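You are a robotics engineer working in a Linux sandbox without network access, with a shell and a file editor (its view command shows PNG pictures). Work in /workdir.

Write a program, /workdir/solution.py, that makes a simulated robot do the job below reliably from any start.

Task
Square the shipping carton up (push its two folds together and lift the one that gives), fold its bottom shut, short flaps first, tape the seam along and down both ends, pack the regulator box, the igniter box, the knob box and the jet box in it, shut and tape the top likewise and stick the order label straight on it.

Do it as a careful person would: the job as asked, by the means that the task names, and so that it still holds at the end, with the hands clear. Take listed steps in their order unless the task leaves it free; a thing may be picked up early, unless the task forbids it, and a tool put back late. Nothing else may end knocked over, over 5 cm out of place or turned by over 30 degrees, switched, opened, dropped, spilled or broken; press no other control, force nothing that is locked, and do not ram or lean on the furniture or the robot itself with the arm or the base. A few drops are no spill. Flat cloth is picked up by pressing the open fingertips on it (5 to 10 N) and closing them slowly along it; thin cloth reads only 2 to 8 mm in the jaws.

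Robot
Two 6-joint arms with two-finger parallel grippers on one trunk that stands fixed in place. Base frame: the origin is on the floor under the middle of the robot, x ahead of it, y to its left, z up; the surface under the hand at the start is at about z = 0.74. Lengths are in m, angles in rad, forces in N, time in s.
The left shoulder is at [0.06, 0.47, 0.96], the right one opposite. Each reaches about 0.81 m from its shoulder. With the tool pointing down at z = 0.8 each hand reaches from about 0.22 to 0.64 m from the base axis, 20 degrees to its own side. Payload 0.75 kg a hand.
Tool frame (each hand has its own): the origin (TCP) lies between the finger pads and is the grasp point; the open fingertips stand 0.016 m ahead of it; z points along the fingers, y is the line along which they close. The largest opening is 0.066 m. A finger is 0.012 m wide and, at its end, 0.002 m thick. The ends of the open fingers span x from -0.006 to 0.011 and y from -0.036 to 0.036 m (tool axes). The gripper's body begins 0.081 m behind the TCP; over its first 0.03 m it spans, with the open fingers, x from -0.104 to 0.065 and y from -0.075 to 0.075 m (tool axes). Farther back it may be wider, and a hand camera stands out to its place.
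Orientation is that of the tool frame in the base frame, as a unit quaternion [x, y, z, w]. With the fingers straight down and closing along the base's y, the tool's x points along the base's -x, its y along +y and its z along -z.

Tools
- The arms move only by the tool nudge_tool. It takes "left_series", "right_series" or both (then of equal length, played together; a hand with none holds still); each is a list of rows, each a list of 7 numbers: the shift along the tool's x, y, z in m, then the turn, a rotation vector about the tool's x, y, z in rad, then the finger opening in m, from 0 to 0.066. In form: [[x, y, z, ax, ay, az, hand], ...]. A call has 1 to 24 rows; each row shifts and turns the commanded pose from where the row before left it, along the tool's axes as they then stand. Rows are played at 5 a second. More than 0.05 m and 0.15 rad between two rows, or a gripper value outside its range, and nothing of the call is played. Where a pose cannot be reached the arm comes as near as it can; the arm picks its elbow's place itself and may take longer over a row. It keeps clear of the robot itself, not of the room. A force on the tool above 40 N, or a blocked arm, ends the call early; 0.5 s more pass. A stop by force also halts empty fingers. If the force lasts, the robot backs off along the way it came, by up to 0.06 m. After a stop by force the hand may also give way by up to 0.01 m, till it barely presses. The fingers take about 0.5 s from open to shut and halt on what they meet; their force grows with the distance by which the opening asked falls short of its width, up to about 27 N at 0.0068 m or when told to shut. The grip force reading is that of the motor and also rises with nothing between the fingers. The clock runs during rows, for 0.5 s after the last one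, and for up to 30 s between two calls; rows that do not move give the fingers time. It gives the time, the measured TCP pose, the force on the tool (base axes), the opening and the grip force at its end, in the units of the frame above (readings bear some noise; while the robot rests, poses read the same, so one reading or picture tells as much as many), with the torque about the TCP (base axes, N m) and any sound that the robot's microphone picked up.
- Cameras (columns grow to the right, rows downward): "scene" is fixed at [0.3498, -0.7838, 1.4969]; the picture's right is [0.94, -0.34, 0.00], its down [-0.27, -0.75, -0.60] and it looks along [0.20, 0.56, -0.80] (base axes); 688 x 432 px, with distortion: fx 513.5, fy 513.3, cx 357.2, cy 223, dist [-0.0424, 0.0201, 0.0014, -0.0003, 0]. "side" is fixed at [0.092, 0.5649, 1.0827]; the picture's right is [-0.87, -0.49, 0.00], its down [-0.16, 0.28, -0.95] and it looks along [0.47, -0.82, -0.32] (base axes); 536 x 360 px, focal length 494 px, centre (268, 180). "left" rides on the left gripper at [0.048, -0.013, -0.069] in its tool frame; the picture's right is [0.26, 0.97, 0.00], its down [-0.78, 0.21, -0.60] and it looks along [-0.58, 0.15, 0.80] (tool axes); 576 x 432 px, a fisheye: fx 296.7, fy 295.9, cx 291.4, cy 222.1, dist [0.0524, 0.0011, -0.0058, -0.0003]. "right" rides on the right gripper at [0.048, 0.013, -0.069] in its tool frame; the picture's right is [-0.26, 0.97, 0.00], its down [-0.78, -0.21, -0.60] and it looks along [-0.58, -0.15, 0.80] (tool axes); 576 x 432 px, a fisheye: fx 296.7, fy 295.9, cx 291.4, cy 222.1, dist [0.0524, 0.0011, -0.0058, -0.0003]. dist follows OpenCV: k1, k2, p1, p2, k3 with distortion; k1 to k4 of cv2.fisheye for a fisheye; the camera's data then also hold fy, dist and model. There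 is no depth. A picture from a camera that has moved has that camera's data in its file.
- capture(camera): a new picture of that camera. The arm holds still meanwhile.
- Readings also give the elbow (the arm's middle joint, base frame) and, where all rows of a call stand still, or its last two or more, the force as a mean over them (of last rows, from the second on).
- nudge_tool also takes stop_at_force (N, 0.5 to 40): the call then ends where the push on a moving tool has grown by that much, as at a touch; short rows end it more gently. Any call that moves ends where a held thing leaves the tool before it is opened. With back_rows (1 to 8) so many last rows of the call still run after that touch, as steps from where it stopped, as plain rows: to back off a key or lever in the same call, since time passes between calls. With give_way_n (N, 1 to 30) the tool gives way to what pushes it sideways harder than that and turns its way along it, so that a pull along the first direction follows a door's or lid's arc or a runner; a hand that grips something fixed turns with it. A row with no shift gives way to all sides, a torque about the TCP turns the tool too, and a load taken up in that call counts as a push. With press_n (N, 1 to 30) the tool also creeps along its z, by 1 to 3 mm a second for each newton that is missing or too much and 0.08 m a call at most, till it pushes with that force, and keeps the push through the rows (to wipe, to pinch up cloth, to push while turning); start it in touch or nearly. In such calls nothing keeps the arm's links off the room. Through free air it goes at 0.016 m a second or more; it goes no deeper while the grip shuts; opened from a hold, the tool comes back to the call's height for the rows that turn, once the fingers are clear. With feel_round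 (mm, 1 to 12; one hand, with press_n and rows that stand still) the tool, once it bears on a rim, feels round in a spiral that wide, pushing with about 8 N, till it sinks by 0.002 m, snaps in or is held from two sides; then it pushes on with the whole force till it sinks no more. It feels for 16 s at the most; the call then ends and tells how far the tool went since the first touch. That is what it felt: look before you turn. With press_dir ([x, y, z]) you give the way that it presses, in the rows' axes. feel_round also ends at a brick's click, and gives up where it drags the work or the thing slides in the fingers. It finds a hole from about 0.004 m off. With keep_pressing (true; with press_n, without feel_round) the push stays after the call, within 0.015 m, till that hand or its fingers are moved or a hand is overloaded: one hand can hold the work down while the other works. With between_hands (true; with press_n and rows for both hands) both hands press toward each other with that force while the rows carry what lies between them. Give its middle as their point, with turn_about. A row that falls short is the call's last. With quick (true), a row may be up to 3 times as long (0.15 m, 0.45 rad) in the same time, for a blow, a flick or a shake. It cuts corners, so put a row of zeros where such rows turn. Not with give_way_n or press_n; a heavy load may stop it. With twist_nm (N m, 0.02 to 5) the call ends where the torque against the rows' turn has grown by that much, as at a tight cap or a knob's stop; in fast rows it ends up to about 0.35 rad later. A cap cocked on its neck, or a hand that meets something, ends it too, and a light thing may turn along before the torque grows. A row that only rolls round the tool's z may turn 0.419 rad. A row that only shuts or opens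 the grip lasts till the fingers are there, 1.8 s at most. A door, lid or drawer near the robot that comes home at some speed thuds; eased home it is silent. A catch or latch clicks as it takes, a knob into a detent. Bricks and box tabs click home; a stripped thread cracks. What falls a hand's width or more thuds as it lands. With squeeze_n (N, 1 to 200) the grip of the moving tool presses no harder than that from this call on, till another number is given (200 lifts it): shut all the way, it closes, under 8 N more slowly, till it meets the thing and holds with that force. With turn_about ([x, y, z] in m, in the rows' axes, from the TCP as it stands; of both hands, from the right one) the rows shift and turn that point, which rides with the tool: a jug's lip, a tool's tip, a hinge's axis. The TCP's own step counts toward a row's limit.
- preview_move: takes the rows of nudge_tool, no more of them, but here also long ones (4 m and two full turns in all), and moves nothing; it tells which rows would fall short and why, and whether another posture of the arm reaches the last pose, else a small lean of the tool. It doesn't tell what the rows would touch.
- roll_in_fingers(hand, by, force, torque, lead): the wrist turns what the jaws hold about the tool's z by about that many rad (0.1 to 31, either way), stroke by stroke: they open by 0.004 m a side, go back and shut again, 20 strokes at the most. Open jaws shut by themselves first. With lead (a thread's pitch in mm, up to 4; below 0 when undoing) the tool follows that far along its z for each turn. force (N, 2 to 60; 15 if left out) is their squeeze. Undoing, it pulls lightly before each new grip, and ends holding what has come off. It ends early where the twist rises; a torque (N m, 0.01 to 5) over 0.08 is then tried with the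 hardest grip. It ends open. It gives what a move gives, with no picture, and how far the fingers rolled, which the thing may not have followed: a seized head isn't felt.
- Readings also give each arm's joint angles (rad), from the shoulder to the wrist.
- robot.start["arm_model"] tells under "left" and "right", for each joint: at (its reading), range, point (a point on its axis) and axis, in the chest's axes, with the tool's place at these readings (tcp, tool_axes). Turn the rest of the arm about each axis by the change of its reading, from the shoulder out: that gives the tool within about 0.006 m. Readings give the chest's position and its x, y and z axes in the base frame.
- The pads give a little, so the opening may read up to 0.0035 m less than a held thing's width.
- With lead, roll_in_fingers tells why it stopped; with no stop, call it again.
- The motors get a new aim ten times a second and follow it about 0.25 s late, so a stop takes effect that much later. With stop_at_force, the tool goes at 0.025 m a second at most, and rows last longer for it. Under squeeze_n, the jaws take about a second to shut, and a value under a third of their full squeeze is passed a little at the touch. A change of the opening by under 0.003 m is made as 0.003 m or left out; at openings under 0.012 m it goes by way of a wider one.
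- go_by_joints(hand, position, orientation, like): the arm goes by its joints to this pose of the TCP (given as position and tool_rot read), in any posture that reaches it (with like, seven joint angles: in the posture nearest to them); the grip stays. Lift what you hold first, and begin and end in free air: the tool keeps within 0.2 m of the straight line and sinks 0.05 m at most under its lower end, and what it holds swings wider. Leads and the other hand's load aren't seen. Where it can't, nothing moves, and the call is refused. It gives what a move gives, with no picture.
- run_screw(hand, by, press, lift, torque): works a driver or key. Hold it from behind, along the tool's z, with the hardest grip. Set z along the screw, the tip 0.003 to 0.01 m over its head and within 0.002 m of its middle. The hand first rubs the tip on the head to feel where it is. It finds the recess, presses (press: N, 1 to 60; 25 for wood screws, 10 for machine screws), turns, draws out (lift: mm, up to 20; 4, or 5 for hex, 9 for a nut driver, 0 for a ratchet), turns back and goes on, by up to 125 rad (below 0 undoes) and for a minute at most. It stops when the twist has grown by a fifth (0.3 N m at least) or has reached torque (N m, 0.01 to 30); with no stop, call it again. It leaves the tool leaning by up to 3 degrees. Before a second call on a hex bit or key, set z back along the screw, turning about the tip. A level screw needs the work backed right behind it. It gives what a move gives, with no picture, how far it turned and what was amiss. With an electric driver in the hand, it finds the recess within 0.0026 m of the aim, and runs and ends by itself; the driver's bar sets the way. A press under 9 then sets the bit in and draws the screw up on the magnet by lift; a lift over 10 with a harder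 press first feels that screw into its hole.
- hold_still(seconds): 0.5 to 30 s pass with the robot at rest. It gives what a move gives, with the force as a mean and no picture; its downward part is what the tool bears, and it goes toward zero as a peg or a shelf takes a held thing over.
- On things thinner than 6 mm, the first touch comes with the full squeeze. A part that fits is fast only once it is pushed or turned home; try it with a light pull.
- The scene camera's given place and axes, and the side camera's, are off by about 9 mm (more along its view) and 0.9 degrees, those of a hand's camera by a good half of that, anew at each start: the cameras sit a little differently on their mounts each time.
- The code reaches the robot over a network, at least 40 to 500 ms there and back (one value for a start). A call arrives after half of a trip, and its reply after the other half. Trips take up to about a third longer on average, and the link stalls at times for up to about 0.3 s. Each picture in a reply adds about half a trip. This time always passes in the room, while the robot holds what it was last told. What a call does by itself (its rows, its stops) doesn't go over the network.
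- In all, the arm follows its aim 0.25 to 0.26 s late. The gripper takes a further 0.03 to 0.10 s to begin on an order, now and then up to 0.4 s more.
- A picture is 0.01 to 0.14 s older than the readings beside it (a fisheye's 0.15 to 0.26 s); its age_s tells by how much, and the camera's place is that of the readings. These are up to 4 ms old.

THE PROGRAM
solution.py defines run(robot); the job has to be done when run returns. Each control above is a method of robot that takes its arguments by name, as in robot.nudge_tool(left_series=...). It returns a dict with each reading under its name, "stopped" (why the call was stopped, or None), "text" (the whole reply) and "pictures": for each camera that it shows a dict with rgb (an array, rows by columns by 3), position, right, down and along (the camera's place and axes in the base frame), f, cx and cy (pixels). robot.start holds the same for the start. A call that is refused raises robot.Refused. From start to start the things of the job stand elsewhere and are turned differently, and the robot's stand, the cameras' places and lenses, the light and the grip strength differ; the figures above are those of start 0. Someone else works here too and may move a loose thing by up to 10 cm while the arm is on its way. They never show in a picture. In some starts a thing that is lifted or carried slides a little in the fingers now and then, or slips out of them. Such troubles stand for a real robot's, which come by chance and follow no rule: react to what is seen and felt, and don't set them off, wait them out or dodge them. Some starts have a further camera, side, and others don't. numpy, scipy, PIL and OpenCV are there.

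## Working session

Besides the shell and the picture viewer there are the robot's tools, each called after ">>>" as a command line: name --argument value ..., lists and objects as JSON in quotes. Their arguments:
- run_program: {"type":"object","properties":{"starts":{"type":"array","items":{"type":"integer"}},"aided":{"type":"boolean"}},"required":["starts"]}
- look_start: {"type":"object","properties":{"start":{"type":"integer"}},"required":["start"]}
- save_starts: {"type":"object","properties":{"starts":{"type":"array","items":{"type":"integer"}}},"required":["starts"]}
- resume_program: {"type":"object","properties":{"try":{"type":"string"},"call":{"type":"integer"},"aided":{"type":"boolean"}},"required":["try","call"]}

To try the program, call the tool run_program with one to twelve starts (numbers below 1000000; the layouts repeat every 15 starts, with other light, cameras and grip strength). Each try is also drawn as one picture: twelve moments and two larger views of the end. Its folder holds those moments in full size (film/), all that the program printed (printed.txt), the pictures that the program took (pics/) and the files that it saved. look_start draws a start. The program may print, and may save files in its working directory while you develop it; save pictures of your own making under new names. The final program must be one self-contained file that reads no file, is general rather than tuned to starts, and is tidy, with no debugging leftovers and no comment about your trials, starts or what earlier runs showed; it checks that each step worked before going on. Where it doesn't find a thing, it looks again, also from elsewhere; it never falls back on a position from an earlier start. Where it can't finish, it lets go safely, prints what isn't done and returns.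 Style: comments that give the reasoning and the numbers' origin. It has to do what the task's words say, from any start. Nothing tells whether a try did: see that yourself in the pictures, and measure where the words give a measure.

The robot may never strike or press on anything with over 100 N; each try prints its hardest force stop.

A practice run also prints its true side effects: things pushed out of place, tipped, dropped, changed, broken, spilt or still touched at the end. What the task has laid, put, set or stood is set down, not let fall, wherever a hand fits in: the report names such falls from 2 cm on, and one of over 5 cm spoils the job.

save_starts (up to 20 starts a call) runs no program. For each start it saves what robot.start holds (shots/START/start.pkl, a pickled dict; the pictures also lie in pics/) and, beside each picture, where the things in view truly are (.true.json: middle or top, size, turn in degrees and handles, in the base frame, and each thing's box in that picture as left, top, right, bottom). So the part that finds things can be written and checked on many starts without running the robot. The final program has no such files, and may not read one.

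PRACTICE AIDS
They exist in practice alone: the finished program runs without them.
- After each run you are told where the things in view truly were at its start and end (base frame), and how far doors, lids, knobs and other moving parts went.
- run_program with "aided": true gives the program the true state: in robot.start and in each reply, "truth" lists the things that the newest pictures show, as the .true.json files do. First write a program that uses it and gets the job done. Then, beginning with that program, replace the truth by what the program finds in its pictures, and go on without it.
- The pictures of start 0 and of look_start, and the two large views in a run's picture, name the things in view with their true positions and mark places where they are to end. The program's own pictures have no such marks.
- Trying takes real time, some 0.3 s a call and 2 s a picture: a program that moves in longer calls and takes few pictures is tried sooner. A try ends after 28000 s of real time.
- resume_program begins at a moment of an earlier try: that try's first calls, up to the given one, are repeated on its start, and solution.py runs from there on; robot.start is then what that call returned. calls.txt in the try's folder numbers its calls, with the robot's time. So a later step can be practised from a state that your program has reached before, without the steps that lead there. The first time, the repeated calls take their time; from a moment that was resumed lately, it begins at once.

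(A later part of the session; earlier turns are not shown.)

```bash
cd /workdir; ls; wc -l src/*; cat dev/cfg; cat dev/lg
```

```text
__pycache__
dev
pics
runs
shots
solution.py
src
start0
   169 src/a_head.py
   309 src/b_vision.py
   145 src/c_models.py
   393 src/d_motion.py
   164 src/e_survey.py
   268 src/f_erect.py
   159 src/g_flaps.py
   315 src/h_tape.py
   274 src/i_boxes.py
    69 src/j_label.py
    58 src/y_run.py
  2323 total
#!/bin/bash
# cfg RESUME LAST [extra files]
cd /workdir; echo "RESUME, LAST = $1, $2  #D" > /tmp/cfg.py; shift; shift; dev/build /tmp/cfg.py "$@"
#!/usr/bin/env python3
import sys,glob,re,os
d=os.environ.get('RUN') and sorted(glob.glob('/workdir/runs/'+os.environ['RUN']+'*'))[0] or sorted(glob.glob('/workdir/runs/*'))[-1]
calls=[(int(l.split()[0]),float(l.split()[1]),l.split()[3]) for l in open(d+'/calls.txt') if re.match(r'\d+ [\d.]+ s',l)]
for l in open(d+'/log.txt'):
    m=re.match(r'SAVED (\S+) clock ([\d.]+)',l)
    if m: l=f"SAVED {m[1]} {os.path.basename(d)} call {min((c for c in calls if c[2]!='capture'),key=lambda c:abs(c[1]-float(m[2])))[0]}"
    l=re.sub(r' +',' ',l.rstrip()).replace('[ ','[').replace(' ]',']').replace('. ',' ').replace('.]',']').replace('-0 ','0 ').replace('-0]','0]')
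    if re.search(sys.argv[1] if len(sys.argv)>1 else '.',l): print(l[:int(sys.argv[2]) if len(sys.argv)>2 else 200])
```

```bash
cd /workdir; cat src/f_erect.py
```

```text
# ------------------------------------------------------ erecting the carton
# The joints give by about 1 mm for each newton, so a hand presses by aiming beyond what it touches.

PIVOT = np.array([0.405, -0.12, 0])   # where the carton is stood up and turned: clear of the feeder
COURSE = 142                          # the seam's heading at which both arms reach all round


def stop_pose(place, lean, tilt, gap):
    """The left hand as a stop behind the left fold. Its lower fingertip stands on the table,
    the upper one keeps the fold from riding up. 'lean' brings the wrist toward the robot."""
    u = heading(place[2])
    R = frame((left_of(u) * sin(lean) - Z * cos(lean)) * cos(tilt) + u * sin(tilt), -u)
    return tipped(level(place, TABLE - 0.003) - u * (HALF_LONG + 0.004) - left_of(u) * 0.02, R, gap + 0.002, -u)


def lifter_pose(place, angle, squeeze):
    """The right fingertips against the right fold, which swings up about the end of the lower wall.
    Past the top they move down that wall, or they would slide over the fold."""
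    u, drop = heading(place[2]), np.interp(angle, (70, 108), (0, 0.045))
    fold = level(place, TABLE - 0.004) + u * HALF_LONG + (u * cos(angle) + Z * sin(angle)) * 2 * HALF_SHORT
    return tipped(fold - u * squeeze - left_of(u) * 0.02 - Z * drop, frame(-Z * cos(5) - u * sin(5), -u))


def opened(place):
    """The tube after squaring at a place. The stop has shoved its lower wall out by 3 cm."""
    return lying_tube(place + heading(place[2]) * 0.03, 90)


def raising_ways(tube):
    """Ways to take the lying tube by its upper near flap and swing it onto its far end, as options for choose()."""
    u, angle = tube.axes[:, 0], tube.pose[3]
    v, w, origin = left_of(u), u * cos(angle) + Z * sin(angle), tube.centre + Z * 0.002
    middle, grip = origin + w * 0.084, origin + w * 0.168 - v * 0.118
    corners = np.array([origin + v * 0.136, origin - v * 0.136, origin + v * 0.136 + w * 0.168]) - middle
    for pitch, yaw in product((22, 32), (25, 35, 15, 45, 55)):
        R, poses = frame(v * cos(yaw) - u * sin(yaw), Z, u), []
        for tip in range(0, 91, 10):
            M = turn(-u, tip)
            centre = level(middle + (PIVOT - middle) * tip / 90, TABLE - (corners @ M[2]).min() + 0.03 * sin(2 * tip))
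            poses.append((centre + M @ (grip - middle) + Z * 0.002 * cos(2 * tip), turn(-u, max(pitch, tip)) @ R))
        poses = [offset(poses[0], Z * 0.08, 0.05), offset(poses[0], back=0.05)] + poses
        # With its wrist much nearer to the shoulder, the arm would meet itself.
        if np.linalg.norm(offset(poses[1], back=HAND)[0] - SHOULDER["right"]) > 0.15:
            yield pitch / 50 + abs(yaw - 25) / 100, poses, poses


def squaring_lean(rig, place):
    """The left hand's lean for squaring the carton at a place, or None if the hands cannot work there."""
    others = np.concatenate([rig.fixed[1:], rig.things["label"].solid(), rig.things["tape gun"].solid()])
    rim = np.pad(flat_carton(place).rim()[..., ::4, :].reshape(-1, 3), ((0, 0), (0, 1)))
    lift = [lifter_pose(place, 2, -0.015)] + [lifter_pose(place, a, 0) for a in (30, 60, 90, 108)]
    for lean in (0, -12, 12):
        stop = [stop_pose(place, lean, 30, OPEN), stop_pose(place, lean, 52, 0)]
        balls = np.vstack([hand_balls(stop[0], OPEN), hand_balls(stop[1], 0), hand_balls(lift[0], 0), rim])
        if (place[0] > rig.front + 0.06 and clearance(balls, others) > 0.008
                and rig.left.reaches(through([offset(stop[0], Z * 0.06)] + stop, 0.05, 0.15)) and rig.right.postures(lift)
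                and all(any(rig.right.postures(through(way, 0.03, 0.15)) for _, way, _ in raising_ways(opened(place + miss)))
                        for miss in heading(place[2]) * [[0], [0.016], [-0.016]])):
            return lean
    return None


def squaring_place(rig):
    """Where the carton lies, if it can be squared there; else the nearest place that leaves room for a miss."""
    now = rig.things["carton"].pose
    places = np.array(list(product(np.arange(0.37, 0.5, 0.015), np.arange(-0.25, 0, 0.015), (now[2], -72, -78, -84, -90))))
    misses = np.vstack([np.zeros(3), np.diag([0.012, 0.012, 3]), -np.diag([0.012, 0.012, 3])])
    if squaring_lean(rig, now) is not None:
        return now
    for place in sorted(places, key=lambda p: np.linalg.norm((p - now) * [1, 1, 0.003])):
        if all(squaring_lean(rig, place + miss) is not None for miss in misses):
            return place
    raise Trouble("there is no room to square the carton")


def sliding_ways(place, goal, spot):
    """Ways to press the open fingertips on a spot of the flat carton and take it to a goal."""
    M = turn(Z, goal[2] - place[2])
    point, target = (level(pose, TABLE) + turn(Z, pose[2]) @ spot for pose in (place, goal))
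    target += (target - point) * 0.005 / max(np.linalg.norm(target - point), 0.005)   # Friction holds the hand back.
    for lean, course in product((0, 15, 30, 45), range(0, 360, 30)):
        start = tipped(point, frame(heading(course) * sin(lean) - Z * cos(lean), heading(course + 90)))
        end = tipped(target, M @ start[1])
        poses = [offset(start, Z * 0.05), start, end, offset(end, Z * 0.05)]
        yield lean / 30, poses, poses


def slide(rig, carton, goal):
    """Slide the flat carton toward a goal. Turning it takes both hands, so where the left one
    cannot yet reach, the right one only brings it nearer."""
    place, (left, right) = carton.pose, rig.arms
    ways = {arm: [way for way in sliding_ways(place, goal, spot) if arm.reaches(through(way[1], 0.05))]
            for arm, spot in ((left, (-0.075, -0.085, -0.004)), (right, (0.2, 0, 0.002)))}
    if not all(ways.values()):
        nearer = level(goal) + (heading(goal[2]) - heading(place[2])) * HALF_SHORT + Y * 0.025
        goal = np.append(nearer[:2], place[2])
        ways = {right: sliding_ways(place, goal, (HALF_SHORT, 0, -0.002))}
    ways = {arm: rig.approach(arm, options, OPEN) for arm, options in ways.items()}
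    for leg, step in ((1, 0.008), (2, 0.005), (3, 0.008)):
        rig.go({arm: way[leg] for arm, way in ways.items()}, step, touching=ways)
    carton.pose = goal.copy()


def square_up(rig):
    """Push the folds together and lift the right one, which gives, well past the square: card springs back."""
    left, right = rig.arms
    carton = rig.things["carton"]
    for _ in range(4):
        sight(rig, right, carton)
        lean = squaring_lean(rig, carton.pose)
        log("squaring at", carton.pose, lean)  #D
        if lean is not None:
            break
        slide(rig, carton, squaring_place(rig))
    else:
        raise Trouble("the carton cannot be slid within reach")
    place, u = carton.pose, carton.axes[:, 0]
    starts = {left: offset(stop_pose(place, lean, 30, OPEN), -u * 0.016), right: lifter_pose(place, 2, -0.015)}
    for arm, gap in ((left, OPEN), (right, 0)):
        rig.approach(arm, [(0, [offset(starts[arm], Z * 0.06), starts[arm]], None)], gap)
    rig.go({arm: offset(pose, Z * 0.014) for arm, pose in starts.items()}, exact=True)
    rig.go(starts, 0.004, touching=rig.arms)
    rig.go({left: stop_pose(place, lean, 30, OPEN), right: lifter_pose(place, 2, 0)}, 0.004, touching=rig.arms)
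    rig.go({right: lifter_pose(place, 2, 0.026)}, 0.004, touching=[right])
    # The arc starts from where the fold has really come to. The fingers lift it by friction,
    # with 22 N at first; once it has begun to give, a light push does.
    slack = u * ((right.pose[0] - lifter_pose(place, 2, 0)[0]) @ u)
    log("slack", slack @ u)  #D

    def swing(angles, squeeze):
        rig.follow({right: [offset(lifter_pose(place, a, squeeze(a)), slack) for a in angles]}, [right])
        rig.state(angles[-1])  #D

    for push in (0.035, 0.05, 0.06):
        swing(range(3, 25), lambda a: np.interp(a, (3, 5, 12, 24), (0.026, push, push, 0.012)))
        # If the carton has risen whole, still folded, it holds the hand 7 mm farther off the arc.
        log("lag", round((right.pose[0] - right.aim[0]) @ u * 1000, 1))  #D
        if (right.pose[0] - right.aim[0]) @ u < 0.016:
            break
        swing(range(24, 1, -2), lambda a: 0.016)
    else:
        raise Trouble("the fold does not give")
    for gap, tilt in zip(np.linspace(0.055, 0, 6), np.linspace(33, 52, 6)):   # The stop makes way for the rising wall.
        left.grip = gap
        rig.go({left: stop_pose(place, lean, tilt, gap)}, 0.003, touching=[left])
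    swing(range(26, 109, 2), lambda a: 0.008)
    # The folds set the more, the longer they are held. The fingertips then leave steeply, or they would drag the carton along.
    rig.call("hold_still", seconds=12)
    rig.shift({right: u * 0.07 + Z * 0.06}, step=0.004, touching=[right])
    rig.state("back")  #D
    rig.shift({right: u * 0.05 + Z * 0.05, left: Z * 0.1 - u * 0.08})
    rig.things["carton"] = opened(place)


def squared(rig):
    """Whether the tube stays open far enough for a hand to take its upper flap."""
    place = rig.things["carton"].pose
    carton, _ = examine(rig, *[lying_tube(place, angle) for angle in (90, 74, 58, 42, 3)])
    if carton.pose[3] < 20:
        rig.things["carton"] = flat_carton(carton.pose[:3])
    return carton.pose[3] >= 20


def stand_up(rig):
    """Stand the tube on its far end. Its bottom flaps, which lay toward the robot, then point up."""
    arm, carton = rig.right, rig.things["carton"]
    poses = rig.approach(arm, raising_ways(carton), 0.05)
    rig.go({arm: poses[1]}, exact=True)
    rig.go({arm: poses[2]}, 0.01, exact=True)
    rig.jaws({arm: 0.015})
    arm.grip, arm.held = 0, carton
    rig.follow({arm: through(poses[2:], 0.012, 0.05)}, [arm])
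    rig.state()  #D
    rig.release(arm, 0.03)
    rig.go({arm: offset(arm.aim, back=0.07)})
    rig.things["carton"] = Carton(False, PIVOT, carton.pose[2] + 180)


def stands(rig):
    carton = rig.things["carton"]
    if isinstance(carton, Carton):
        guesses = [carton, carton.altered(3, 75), carton.altered(3, 60), lying_tube(carton.pose[:3] - [0, 0, 180], 90)]
    else:
        guesses = [carton, Carton(False, PIVOT, carton.pose[2] + 180)]
    return isinstance(examine(rig, *guesses)[0], Carton)


def taping_spot(rig):
    """The right shoulder bears the tape gun only up to 0.62 m out. From here both ends of the seam need 0.58."""
    return np.array([0.39, -0.085, 0])


def packing_spot(rig):
    """As far to the left as the feeder allows, for the sake of the left arm's reach."""
    for y in np.arange(-0.035, -0.1, -0.004):
        rim = Carton(False, (0.39, y), COURSE).rim().reshape(-1, 3)
        if clearance(np.pad(rim, ((0, 0), (0, 1))), rig.things["label"].solid()) > 0.012:
            break
    return np.array([0.39, y, 0])


def carry(rig, spot):
    """Take the carton by its near long flap and bring it to a spot. If it has to be turned, it is lifted for that."""
    arm, carton, goal, options = rig.right, rig.things["carton"], spot(rig), []
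    stages = [(goal, COURSE, 0.002), (goal, COURSE, -0.002)]
    if abs(wrap(COURSE - carton.pose[2])) > 20:
        stages[:1] = (carton.pose, carton.pose[2], 0.015), (PIVOT, COURSE, 0.015), (goal, COURSE, 0.015)
    rise = Z * cos(carton.pose[6]) + carton.v * sin(carton.pose[6])
    for lean, side in product((0, 15, 30, 45), (1, -1)):
        grip = (carton.at(0, -0.087, -0.002) + rise * 0.061,
                frame(carton.t * sin(lean) - rise * cos(lean), carton.v * side - rise * (rise @ carton.v) * side))
        poses = [offset(grip, Z * 0.02, 0.06), grip]
        for centre, course, up in stages:
            M = turn(Z, course - carton.pose[2])
            poses.append((level(centre, up) + M @ (grip[0] - level(carton.pose)), M @ grip[1]))
        options.append((lean / 100, poses, poses))
    poses = rig.approach(arm, options, 0.05)
    rig.go({arm: poses[1]}, 0.01, exact=True)
    rig.grasp(arm, carton, 0.001, 0.006)
    rig.follow({arm: through(poses[1:-1], 0.01, 0.06)})
    rig.go({arm: poses[-1]}, 0.005, touching=[arm])
    rig.release(arm, 0.04)
    rig.go({arm: offset(arm.aim, Z * 0.02, 0.06)})
    carton.pose[:3] = *goal[:2], COURSE


def stands_at(rig, spot):
    carton = rig.things["carton"]
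    carton, _ = examine(rig, carton, carton.altered(3, carton.pose[3] - 10))
    return np.linalg.norm(level(carton.pose) - spot(rig)) < 0.018 and abs(wrap(carton.pose[2] - COURSE)) < 6


def turn_over(rig):
    """Clamp two opposite upright edges in the open jaws and roll the carton over about that diagonal."""
    carton = rig.things["carton"]
    corner, inward = carton.t * 0.124 + carton.v * 0.089, -unit(carton.t + carton.v)
    start, middle, end = level(carton.pose, 0.835), np.array([0.41, -0.06, 0.965]), level(PIVOT, 0.832)
    swing = 138 - carton.pose[2]   # At this heading both wrists can roll a half turn.
    # Middle of the grip, swing, roll, the hands' pitch and how far they stand off; they press 11 mm beyond the edges.
    keys = [(start + Z * 0.1, 0, 0, 25, 0.06), (start, 0, 0, 25, 0.03), (start, 0, 0, 25, -0.011),
            (start + Z * 0.02, 0, 0, 25, -0.011), (middle, swing, 0, 0, -0.011), (middle, swing, 90, 0, -0.011),
            (middle, swing, 180, 0, -0.011), (end + Z * 0.04, swing, 180, -25, -0.011), (end, swing, 180, -25, -0.011),
            (end, swing, 180, -25, 0.03), (end + Z * 0.09, swing, 180, -25, 0.07)]
    counts = 5, 8, 5, 10, 15, 15, 12, 8, 4, 4

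    def pose(arm, centre, swing, roll, pitch, off):
        M, n = turn(Z, swing) @ turn(unit(corner), -roll), inward * arm.sign
        R = M @ frame(n * cos(pitch) - Z * sin(pitch), left_of(n), -Z)
        # A square edge sinks half the opening deep between the fingers.
        return tipped(centre + M @ (corner * arm.sign + n * (OPEN / 2 - off)), R)

    legs = {arm: [[pose(arm, *[x + (y - x) * s for x, y in zip(a, b)]) for s in np.linspace(0, 1, count + 1)]
                  for a, b, count in zip(keys, keys[1:], counts)] for arm in rig.arms}
    for arm in rig.arms:
        rig.approach(arm, [(0, sum(legs[arm], []), None)], OPEN)
    rig.go({arm: legs[arm][0][-1] for arm in rig.arms}, exact=True)
    for i in range(1, len(counts)):
        rig.follow({arm: legs[arm][i][1:] for arm in rig.arms}, rig.arms if i < 9 else ())
        rig.state(i)  #D
    rig.things["carton"] = Carton(True, end, bearing(turn(unit(corner), 180) @ carton.t) + swing)


def is_upright(rig):
    carton = rig.things["carton"]
    other = Carton(not carton.upright, carton.pose, carton.pose[2], 90, [90 * carton.upright] * 4)
    return examine(rig, carton, other)[0].upright
```

```bash
cd /workdir; RUN=109_start26 dev/lg . 230 | awk '/STEP 2/{f=1} f' | head -150; ls runs/109_start26* runs/109_start26/pics | head -80
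```

```text
STEP 2 square the carton
travel right [0.3 0.1 1.7 0.1 1.5 -0.1] [0 0 0] 0.167
300 r [0.395 -0.361 0.971] miss [-2 -1 1] [0 0 0] F [0 -1 1] g 65.9
shot 36 right [0.27 0.14 1.72 0.08 1.46 -0.1]
 locate carton [0.85 155] [0.417 -0.262 -84.084] moved [-2.025 -2.289 0.028]
squaring at [0.417 -0.262 -84.084] None
travel right [0.3 0.4 1.9 0 0.8 -0.2] [0 0 0] 0.005
306 r [0.427 -0.345 0.806] miss [1 1 2] [0 0 0] F [1 0 3] g 65.9
 ~ 309 carton [4 1 0] -1
309 r [0.43 -0.346 0.77] miss [3 0 16] [0 -1 -1] F [-1 0 5] g 65.5 stopped in row 8 (right hand): the force on the tool passed its limit at 41 N (the reading
stopped in row 8 (right hand): the force on the tool passed its limit at 41 N (the readings are from after the stop); the commanded pose is now the measured one [array([0.32, 0.48, 1.96, 0.01, 0.68, -0.19])]
309 r [0.43 -0.346 0.77] miss [0 0 0] [0 0 0] F [-1 0 5] g 65.5 stopped in row 8 (right hand): the force on the tool passed its limit at 41 N (the reading
 ~ 313 carton [8 64 0] 1
313 r [0.437 -0.276 0.77] miss [11 -5 16] [0 -2 0] F [-5 -12 24] g 64.7
 ~ 315 carton [-5 4 0] 0
315 r [0.426 -0.272 0.805] miss [0 -1 1] [0 0 0] F [-1 0 -4] g 65.9
travel right [0.4 0.2 1.6 0.1 1.5 -0.1] [0 0 0] 0.005
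317 r [0.398 -0.296 0.971] miss [0 0 2] [0 0 0] F [0 0 -2] g 65.9
shot 37 right [0.43 0.22 1.59 0.09 1.5 -0.1]
 locate carton [0.88 167] [0.425 -0.192 -83.821] moved [7.14 -0.633 0.263]
squaring at [0.425 -0.192 -83.821] 0
travel left [0.9 0.9 1 0.4 0.8 0.9] [0 0 0] 0.001
322 l [0.392 -0.076 0.827] miss [0 0 -1] [0 0 0] F [-6 8 1] g 65.9
travel right [-0.1 0.4 2 0.1 0.8 -0.3] [0 0 0] 0.021
325 r [0.433 -0.497 0.816] miss [-5 2 -2] [1 0 0] F [2 0 2] g 0.0
326 l [0.392 -0.076 0.783] miss [-1 1 1] [0 0 0] F [2 -3 2] g 65.9
326 r [0.441 -0.499 0.774] miss [3 0 2] [0 0 0] F [-4 1 1] g 0.0
327 l [0.392 -0.077 0.782] miss [0 -1 0] [0 0 0] F [-6 9 1] g 65.9
327 r [0.437 -0.498 0.771] miss [-1 1 -1] [0 0 0] F [6 -1 -3] g 0.0
329 l [0.39 -0.078 0.771] miss [-1 -1 3] [0 0 0] F [1 1 7] g 65.9
329 r [0.44 -0.496 0.758] miss [2 2 0] [0 0 0] F [-4 1 2] g 0.0
 ~ 330 carton [0 4 0] 0
330 l [0.394 -0.092 0.771] miss [0 0 3] [0 0 0] F [-8 11 4] g 65.9
330 r [0.437 -0.484 0.758] miss [2 0 0] [0 0 0] F [6 -3 -3] g 0.0
 ~ 333 carton [1 4 0] 0
333 r [0.436 -0.481 0.758] miss [3 -23 1] [-2 -1 -1] F [7 -23 -4] g 0.0
slack -0.003159809756448422
 ~ 338 lw 2>24; rw 2>24; bw 178>156
338 r [0.435 -0.465 0.822] miss [2 -11 1] [-1 -1 0] F [1 -8 -4] g 0.0
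 >> 24 [0.428, -0.185, 0.742] -85.0 0 lw=24 rw=24
lag 11.0
339 l [0.399 -0.082 0.768] miss [6 4 2] [0 0 0] F [8 -5 -1] g 55.4
341 l [0.399 -0.076 0.766] miss [6 3 2] [0 0 0] F [8 -4 -1] g 44.9
342 l [0.399 -0.071 0.763] miss [7 3 3] [0 0 1] F [6 -2 -1] g 33.3
344 l [0.397 -0.066 0.76] miss [6 2 3] [0 0 0] F [6 -2 -2] g 22.5
345 l [0.397 -0.062 0.757] miss [6 2 4] [0 0 0] F [4 0 -1] g 11.1
347 l [0.397 -0.059 0.755] miss [7 0 8] [-1 0 1] F [1 3 8] g 5.7
 ~ 352 carton [1 -4 0] 0; lw 26>75; rw 26>75; bw 154>105
 ~ 357 carton [6 -45 13] 0; rw 75>135; lw 75>135; bw 105>45
357 r [0.419 -0.271 0.873] miss [8 -20 4] [-2 -1 -1] F [-9 -20 16] g 0.0
 >> 108 [0.438, -0.237, 0.755] -85.0 6 lw=135 rw=135
 ~ 375 carton [-2 7 -13] 0; lw 135>100; rw 135>100; bw 45>80
376 r [0.419 -0.322 0.929] miss [1 -1 0] [-1 -1 0] F [1 1 -3] g 0.0
 >> back [0.438, -0.229, 0.742] -85.0 0 lw=100 rw=100
 ~ 378 lw 100>93; rw 100>93; bw 80>87
378 r [0.423 -0.37 0.978] miss [-1 0 -1] [-1 -1 0] F [0 1 -4] g 0.0
378 l [0.381 0.021 0.845] miss [0 0 -2] [0 0 0] F [4 -5 -4] g 0.0
travel left [1 0.4 1 0.2 1.3 -0.1] [0 0 0] 0.024
381 l [0.341 -0.01 1.063] miss [-1 2 4] [0 0 0] F [0 1 -5] g 65.9
shot 38 left [0.96 0.43 1.02 0.25 1.29 -0.13]
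travel right [-0.2 0 1.8 0.7 1.7 -0.6] [0 0 0] 0.018
385 r [0.368 -0.413 1.041] miss [1 -1 -1] [0 0 0] F [6 0 0] g 65.9
shot 39 right [-0.22 -0.02 1.84 0.65 1.66 -0.6]
 locate carton [0.91 310] [0.436 -0.226 -84.583 92.661] moved [8.395 -4.44 -0.762]
 locate carton [0.42 149] [0.428 -0.222 -83.821 74] moved [0 0 0]
 locate carton [0.26 88] [0.428 -0.222 -83.821 58] moved [0 0 0]
 locate carton [0.32 103] [0.428 -0.222 -83.821 42] moved [0 0 0]
 locate carton [0.37 95] [0.428 -0.222 -83.821 3] moved [0 0 0]
 scores [279 0 0 0 0]
 flaps [93]
 >> truth [0.438, -0.229, 0.742] -85.0 0 lw=93 rw=93
SAVED 2 109_start26 call 191
STEP 3 stand it bottom up
travel right [0.2 -0.4 2.7 1.7 0.9 -0.2] [0 0 0] 0.03
391 r [0.295 -0.274 1.004] miss [-2 -1 -1] [0 0 0] F [5 -2 -1] g 50.0
393 r [0.298 -0.271 0.926] miss [0 2 1] [0 0 0] F [0 0 4] g 50.0
395 r [0.319 -0.23 0.909] miss [1 -1 -1] [0 0 0] F [-5 -2 3] g 50.0
jaws [('r', 17.1)]
 ~ 402 carton [-94 72 128] 0; bw 84>90; lw 96>90; rw 96>90
 ~ 406 carton [0 30 55] -4
406 r [0.507 -0.133 1.06] miss [18 -25 68] [4 -6 -3] F [7 -2 6] g 2.7 stopped in row 15 (right hand): the force on the tool passed its limit at 40 N (the readin
stopped in row 15 (right hand): the force on the tool passed its limit at 40 N (the readings are from after the stop); the commanded pose is now the measured one [array([0.35, 0.41, 1.32, 1.05, 1.14, 1.5])]
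406 r [0.507 -0.133 1.06] miss [0 0 0] [0 0 0] F [7 -2 6] g 2.7 stopped in row 15 (right hand): the force on the tool passed its limit at 40 N (the readin
 >> [0.348, -0.126, 0.925] -88.0 85 ltf=2 lw=90 rw=90
 ~ 407 carton [-1 -13 -26] 3
jaws [('r', 29.5)]
 ~ 409 carton [-47 2 -53] 3
409 r [0.501 -0.191 1.098] miss [-3 2 2] [0 -1 0] F [2 1 -3] g 29.5
travel left [0.9 0.3 1.1 0.3 1.4 -0.2] [0 0 0] 0.015
 ~ 411 carton [-38 -5 -48] 0
411 l [0.339 0.06 1.098] miss [0 1 2] [0 0 0] F [6 -7 2] g 65.9
shot 40 left [0.86 0.26 1.15 0.3 1.41 -0.17]
travel right [0.2 -0.2 1.7 0.6 1.6 -0.5] [0 0 0] 0.029
416 r [0.342 -0.306 1.092] miss [-1 -1 -2] [0 0 0] F [6 2 1] g 65.7
shot 41 right [0.19 -0.16 1.75 0.56 1.55 -0.53]
 locate carton [0.1 31] [0.405 -0.12 95.417 90 0 0 0 0] moved [0 0 0]
 locate carton [0.1 31] [0.405 -0.12 95.417 75 0 0 0 0] moved [0 0 0]
 locate carton [0.13 33] [0.405 -0.12 95.417 60 0 0 0 0] moved [0 0 0]
 locate carton [0.19 46] [0.405 -0.12 -84.583 90] moved [0 0 0]
 scores [0 0 0 0]
travel left [1.1 0.4 0.7 0 1.8 0.1] [0 0 0] 0.064
422 l [0.286 0.03 1.148] miss [0 -1 -3] [0 0 0] F [-4 9 -8] g 65.9
shot 42 left [1.1 0.43 0.67 0 1.8 0.06]
travel right [0.5 -0.3 1.6 0.2 1.6 -0.2] [0 0 0] 0.059
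424 r [0.29 -0.275 1.152] miss [0 0 3] [0 0 0] F [0 0 -4] g 65.7
shot 43 right [0.54 -0.3 1.6 0.24 1.62 -0.21]
 locate carton [0.13 42] [0.405 -0.12 95.417 90 0 0 0 0] moved [0 0 0]
 locate carton [0.11 33] [0.405 -0.12 95.417 75 0 0 0 0] moved [0 0 0]
 locate carton [0.14 41] [0.405 -0.12 95.417 60 0 0 0 0] moved [0 0 0]
 locate carton [0.26 65] [0.405 -0.12 -84.583 90] moved [0 0 0]
 scores [0 0 0 0]
travel left [0.6 0.6 0.6 0.6 1.8 -0.2] [0 0 0] 0.087
430 l [0.405 0.095 1.126] miss [2 -1 3] [0 0 0] F [-5 4 -3] g 65.9
shot 44 left [0.61 0.57 0.6 0.61 1.86 -0.17]
travel right [0 0.2 1.3 0.7 2 -0.3] [0 0 0] 0.084
433 r [0.408 -0.341 1.113] miss [1 2 -3] [0 0 0] F [-6 -1 -3] g 65.7
shot 45 right [0.01 0.21 1.32 0.74 1.96 -0.31]
 locate carton [0.22 45] [0.405 -0.12 95.417 90 0 0 0 0] moved [0 0 0]
 locate carton [0.16 46] [0.405 -0.12 95.417 75 0 0 0 0] moved [0 0 0]
 locate carton [0.16 38] [0.405 -0.12 95.417 60 0 0 0 0] moved [0 0 0]
 locate carton [0.19 53] [0.405 -0.12 -84.583 90] moved [0 0 0]
 scores [0 0 0 0]
TROUBLE the carton is not to be made out
jaws [('l', 65.9)]
jaws [('r', 65.7)]
440 l [0.406 0.096 1.135] miss [0 1 -1] [0 0 0] F [-10 6 -8] g 65.9
443 l [0.417 0.122 1.187] miss [0 1 1] [0 0 0] F [1 -1 -2] g 65.9
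444 l [0.417 0.122 1.187] miss [0 0 0] [0 0 0] F [0 0 -2] g 65.9
445 r [0.409 -0.342 1.124] miss [0 0 0] [0 0 0] F [-6 2 -4] g 65.7
447 r [0.427 -0.373 1.168] miss [0 0 -2] [0 0 0] F [-7 1 -4] g 65.7
448 r [0.428 -0.373 1.168] miss [1 0 0] [0 0 0] F [-9 1 -4] g 65.7
travel left [-0.1 -0.5 1.7 0 1.3 0] [0 0 0] 0.162
451 l [0.362 0.507 1.196] miss [-5 3 -4] [-1 0 0] F [4 0 7] g 65.9
travel right [-0.1 -0.5 1.7 0 1.3 0] [0 0 0] 0.159
 ~ 454 short burner tube [0 60 0] -1
454 r [0.362 -0.5 1.201] miss [-3 -1 0] [0 0 0] F [4 0 4] g 65.7
runs/109_start26:
calls.txt
film
film.png
log.txt
pics
printed.txt
shot_001.pkl
shot_002.pkl
shot_003.pkl
shot_004.pkl
shot_005.pkl
shot_006.pkl
shot_007.pkl
shot_008.pkl
shot_009.pkl
shot_010.pkl
shot_011.pkl
shot_012.pkl
shot_013.pkl
shot_014.pkl
shot_015.pkl
shot_016.pkl
shot_017.pkl
shot_018.pkl
shot_019.pkl
shot_020.pkl
shot_021.pkl
shot_022.pkl
shot_023.pkl
shot_024.pkl
shot_025.pkl
shot_026.pkl
shot_027.pkl
shot_028.pkl
shot_029.pkl
shot_030.pkl
shot_031.pkl
shot_032.pkl
shot_033.pkl
shot_034.pkl
shot_035.pkl
shot_036.pkl
shot_037.pkl
shot_038.pkl
shot_039.pkl
shot_040.pkl
shot_041.pkl
shot_042.pkl
shot_043.pkl
shot_044.pkl
shot_045.pkl
solution.py
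state_0.pkl
state_1.pkl
state_2.pkl

runs/109_start26/pics:
000_left.json
000_left.png
000_right.json
000_right.png
000_scene.json
000_scene.png
000_side.json
000_side.png
006_right.json
006_right.png
011_right.json
011_right.png
015_right.json
015_right.png
019_right.json
019_right.png
023_right.json
023_right.png
027_right.json
027_right.png
031_right.json
031_right.png
```

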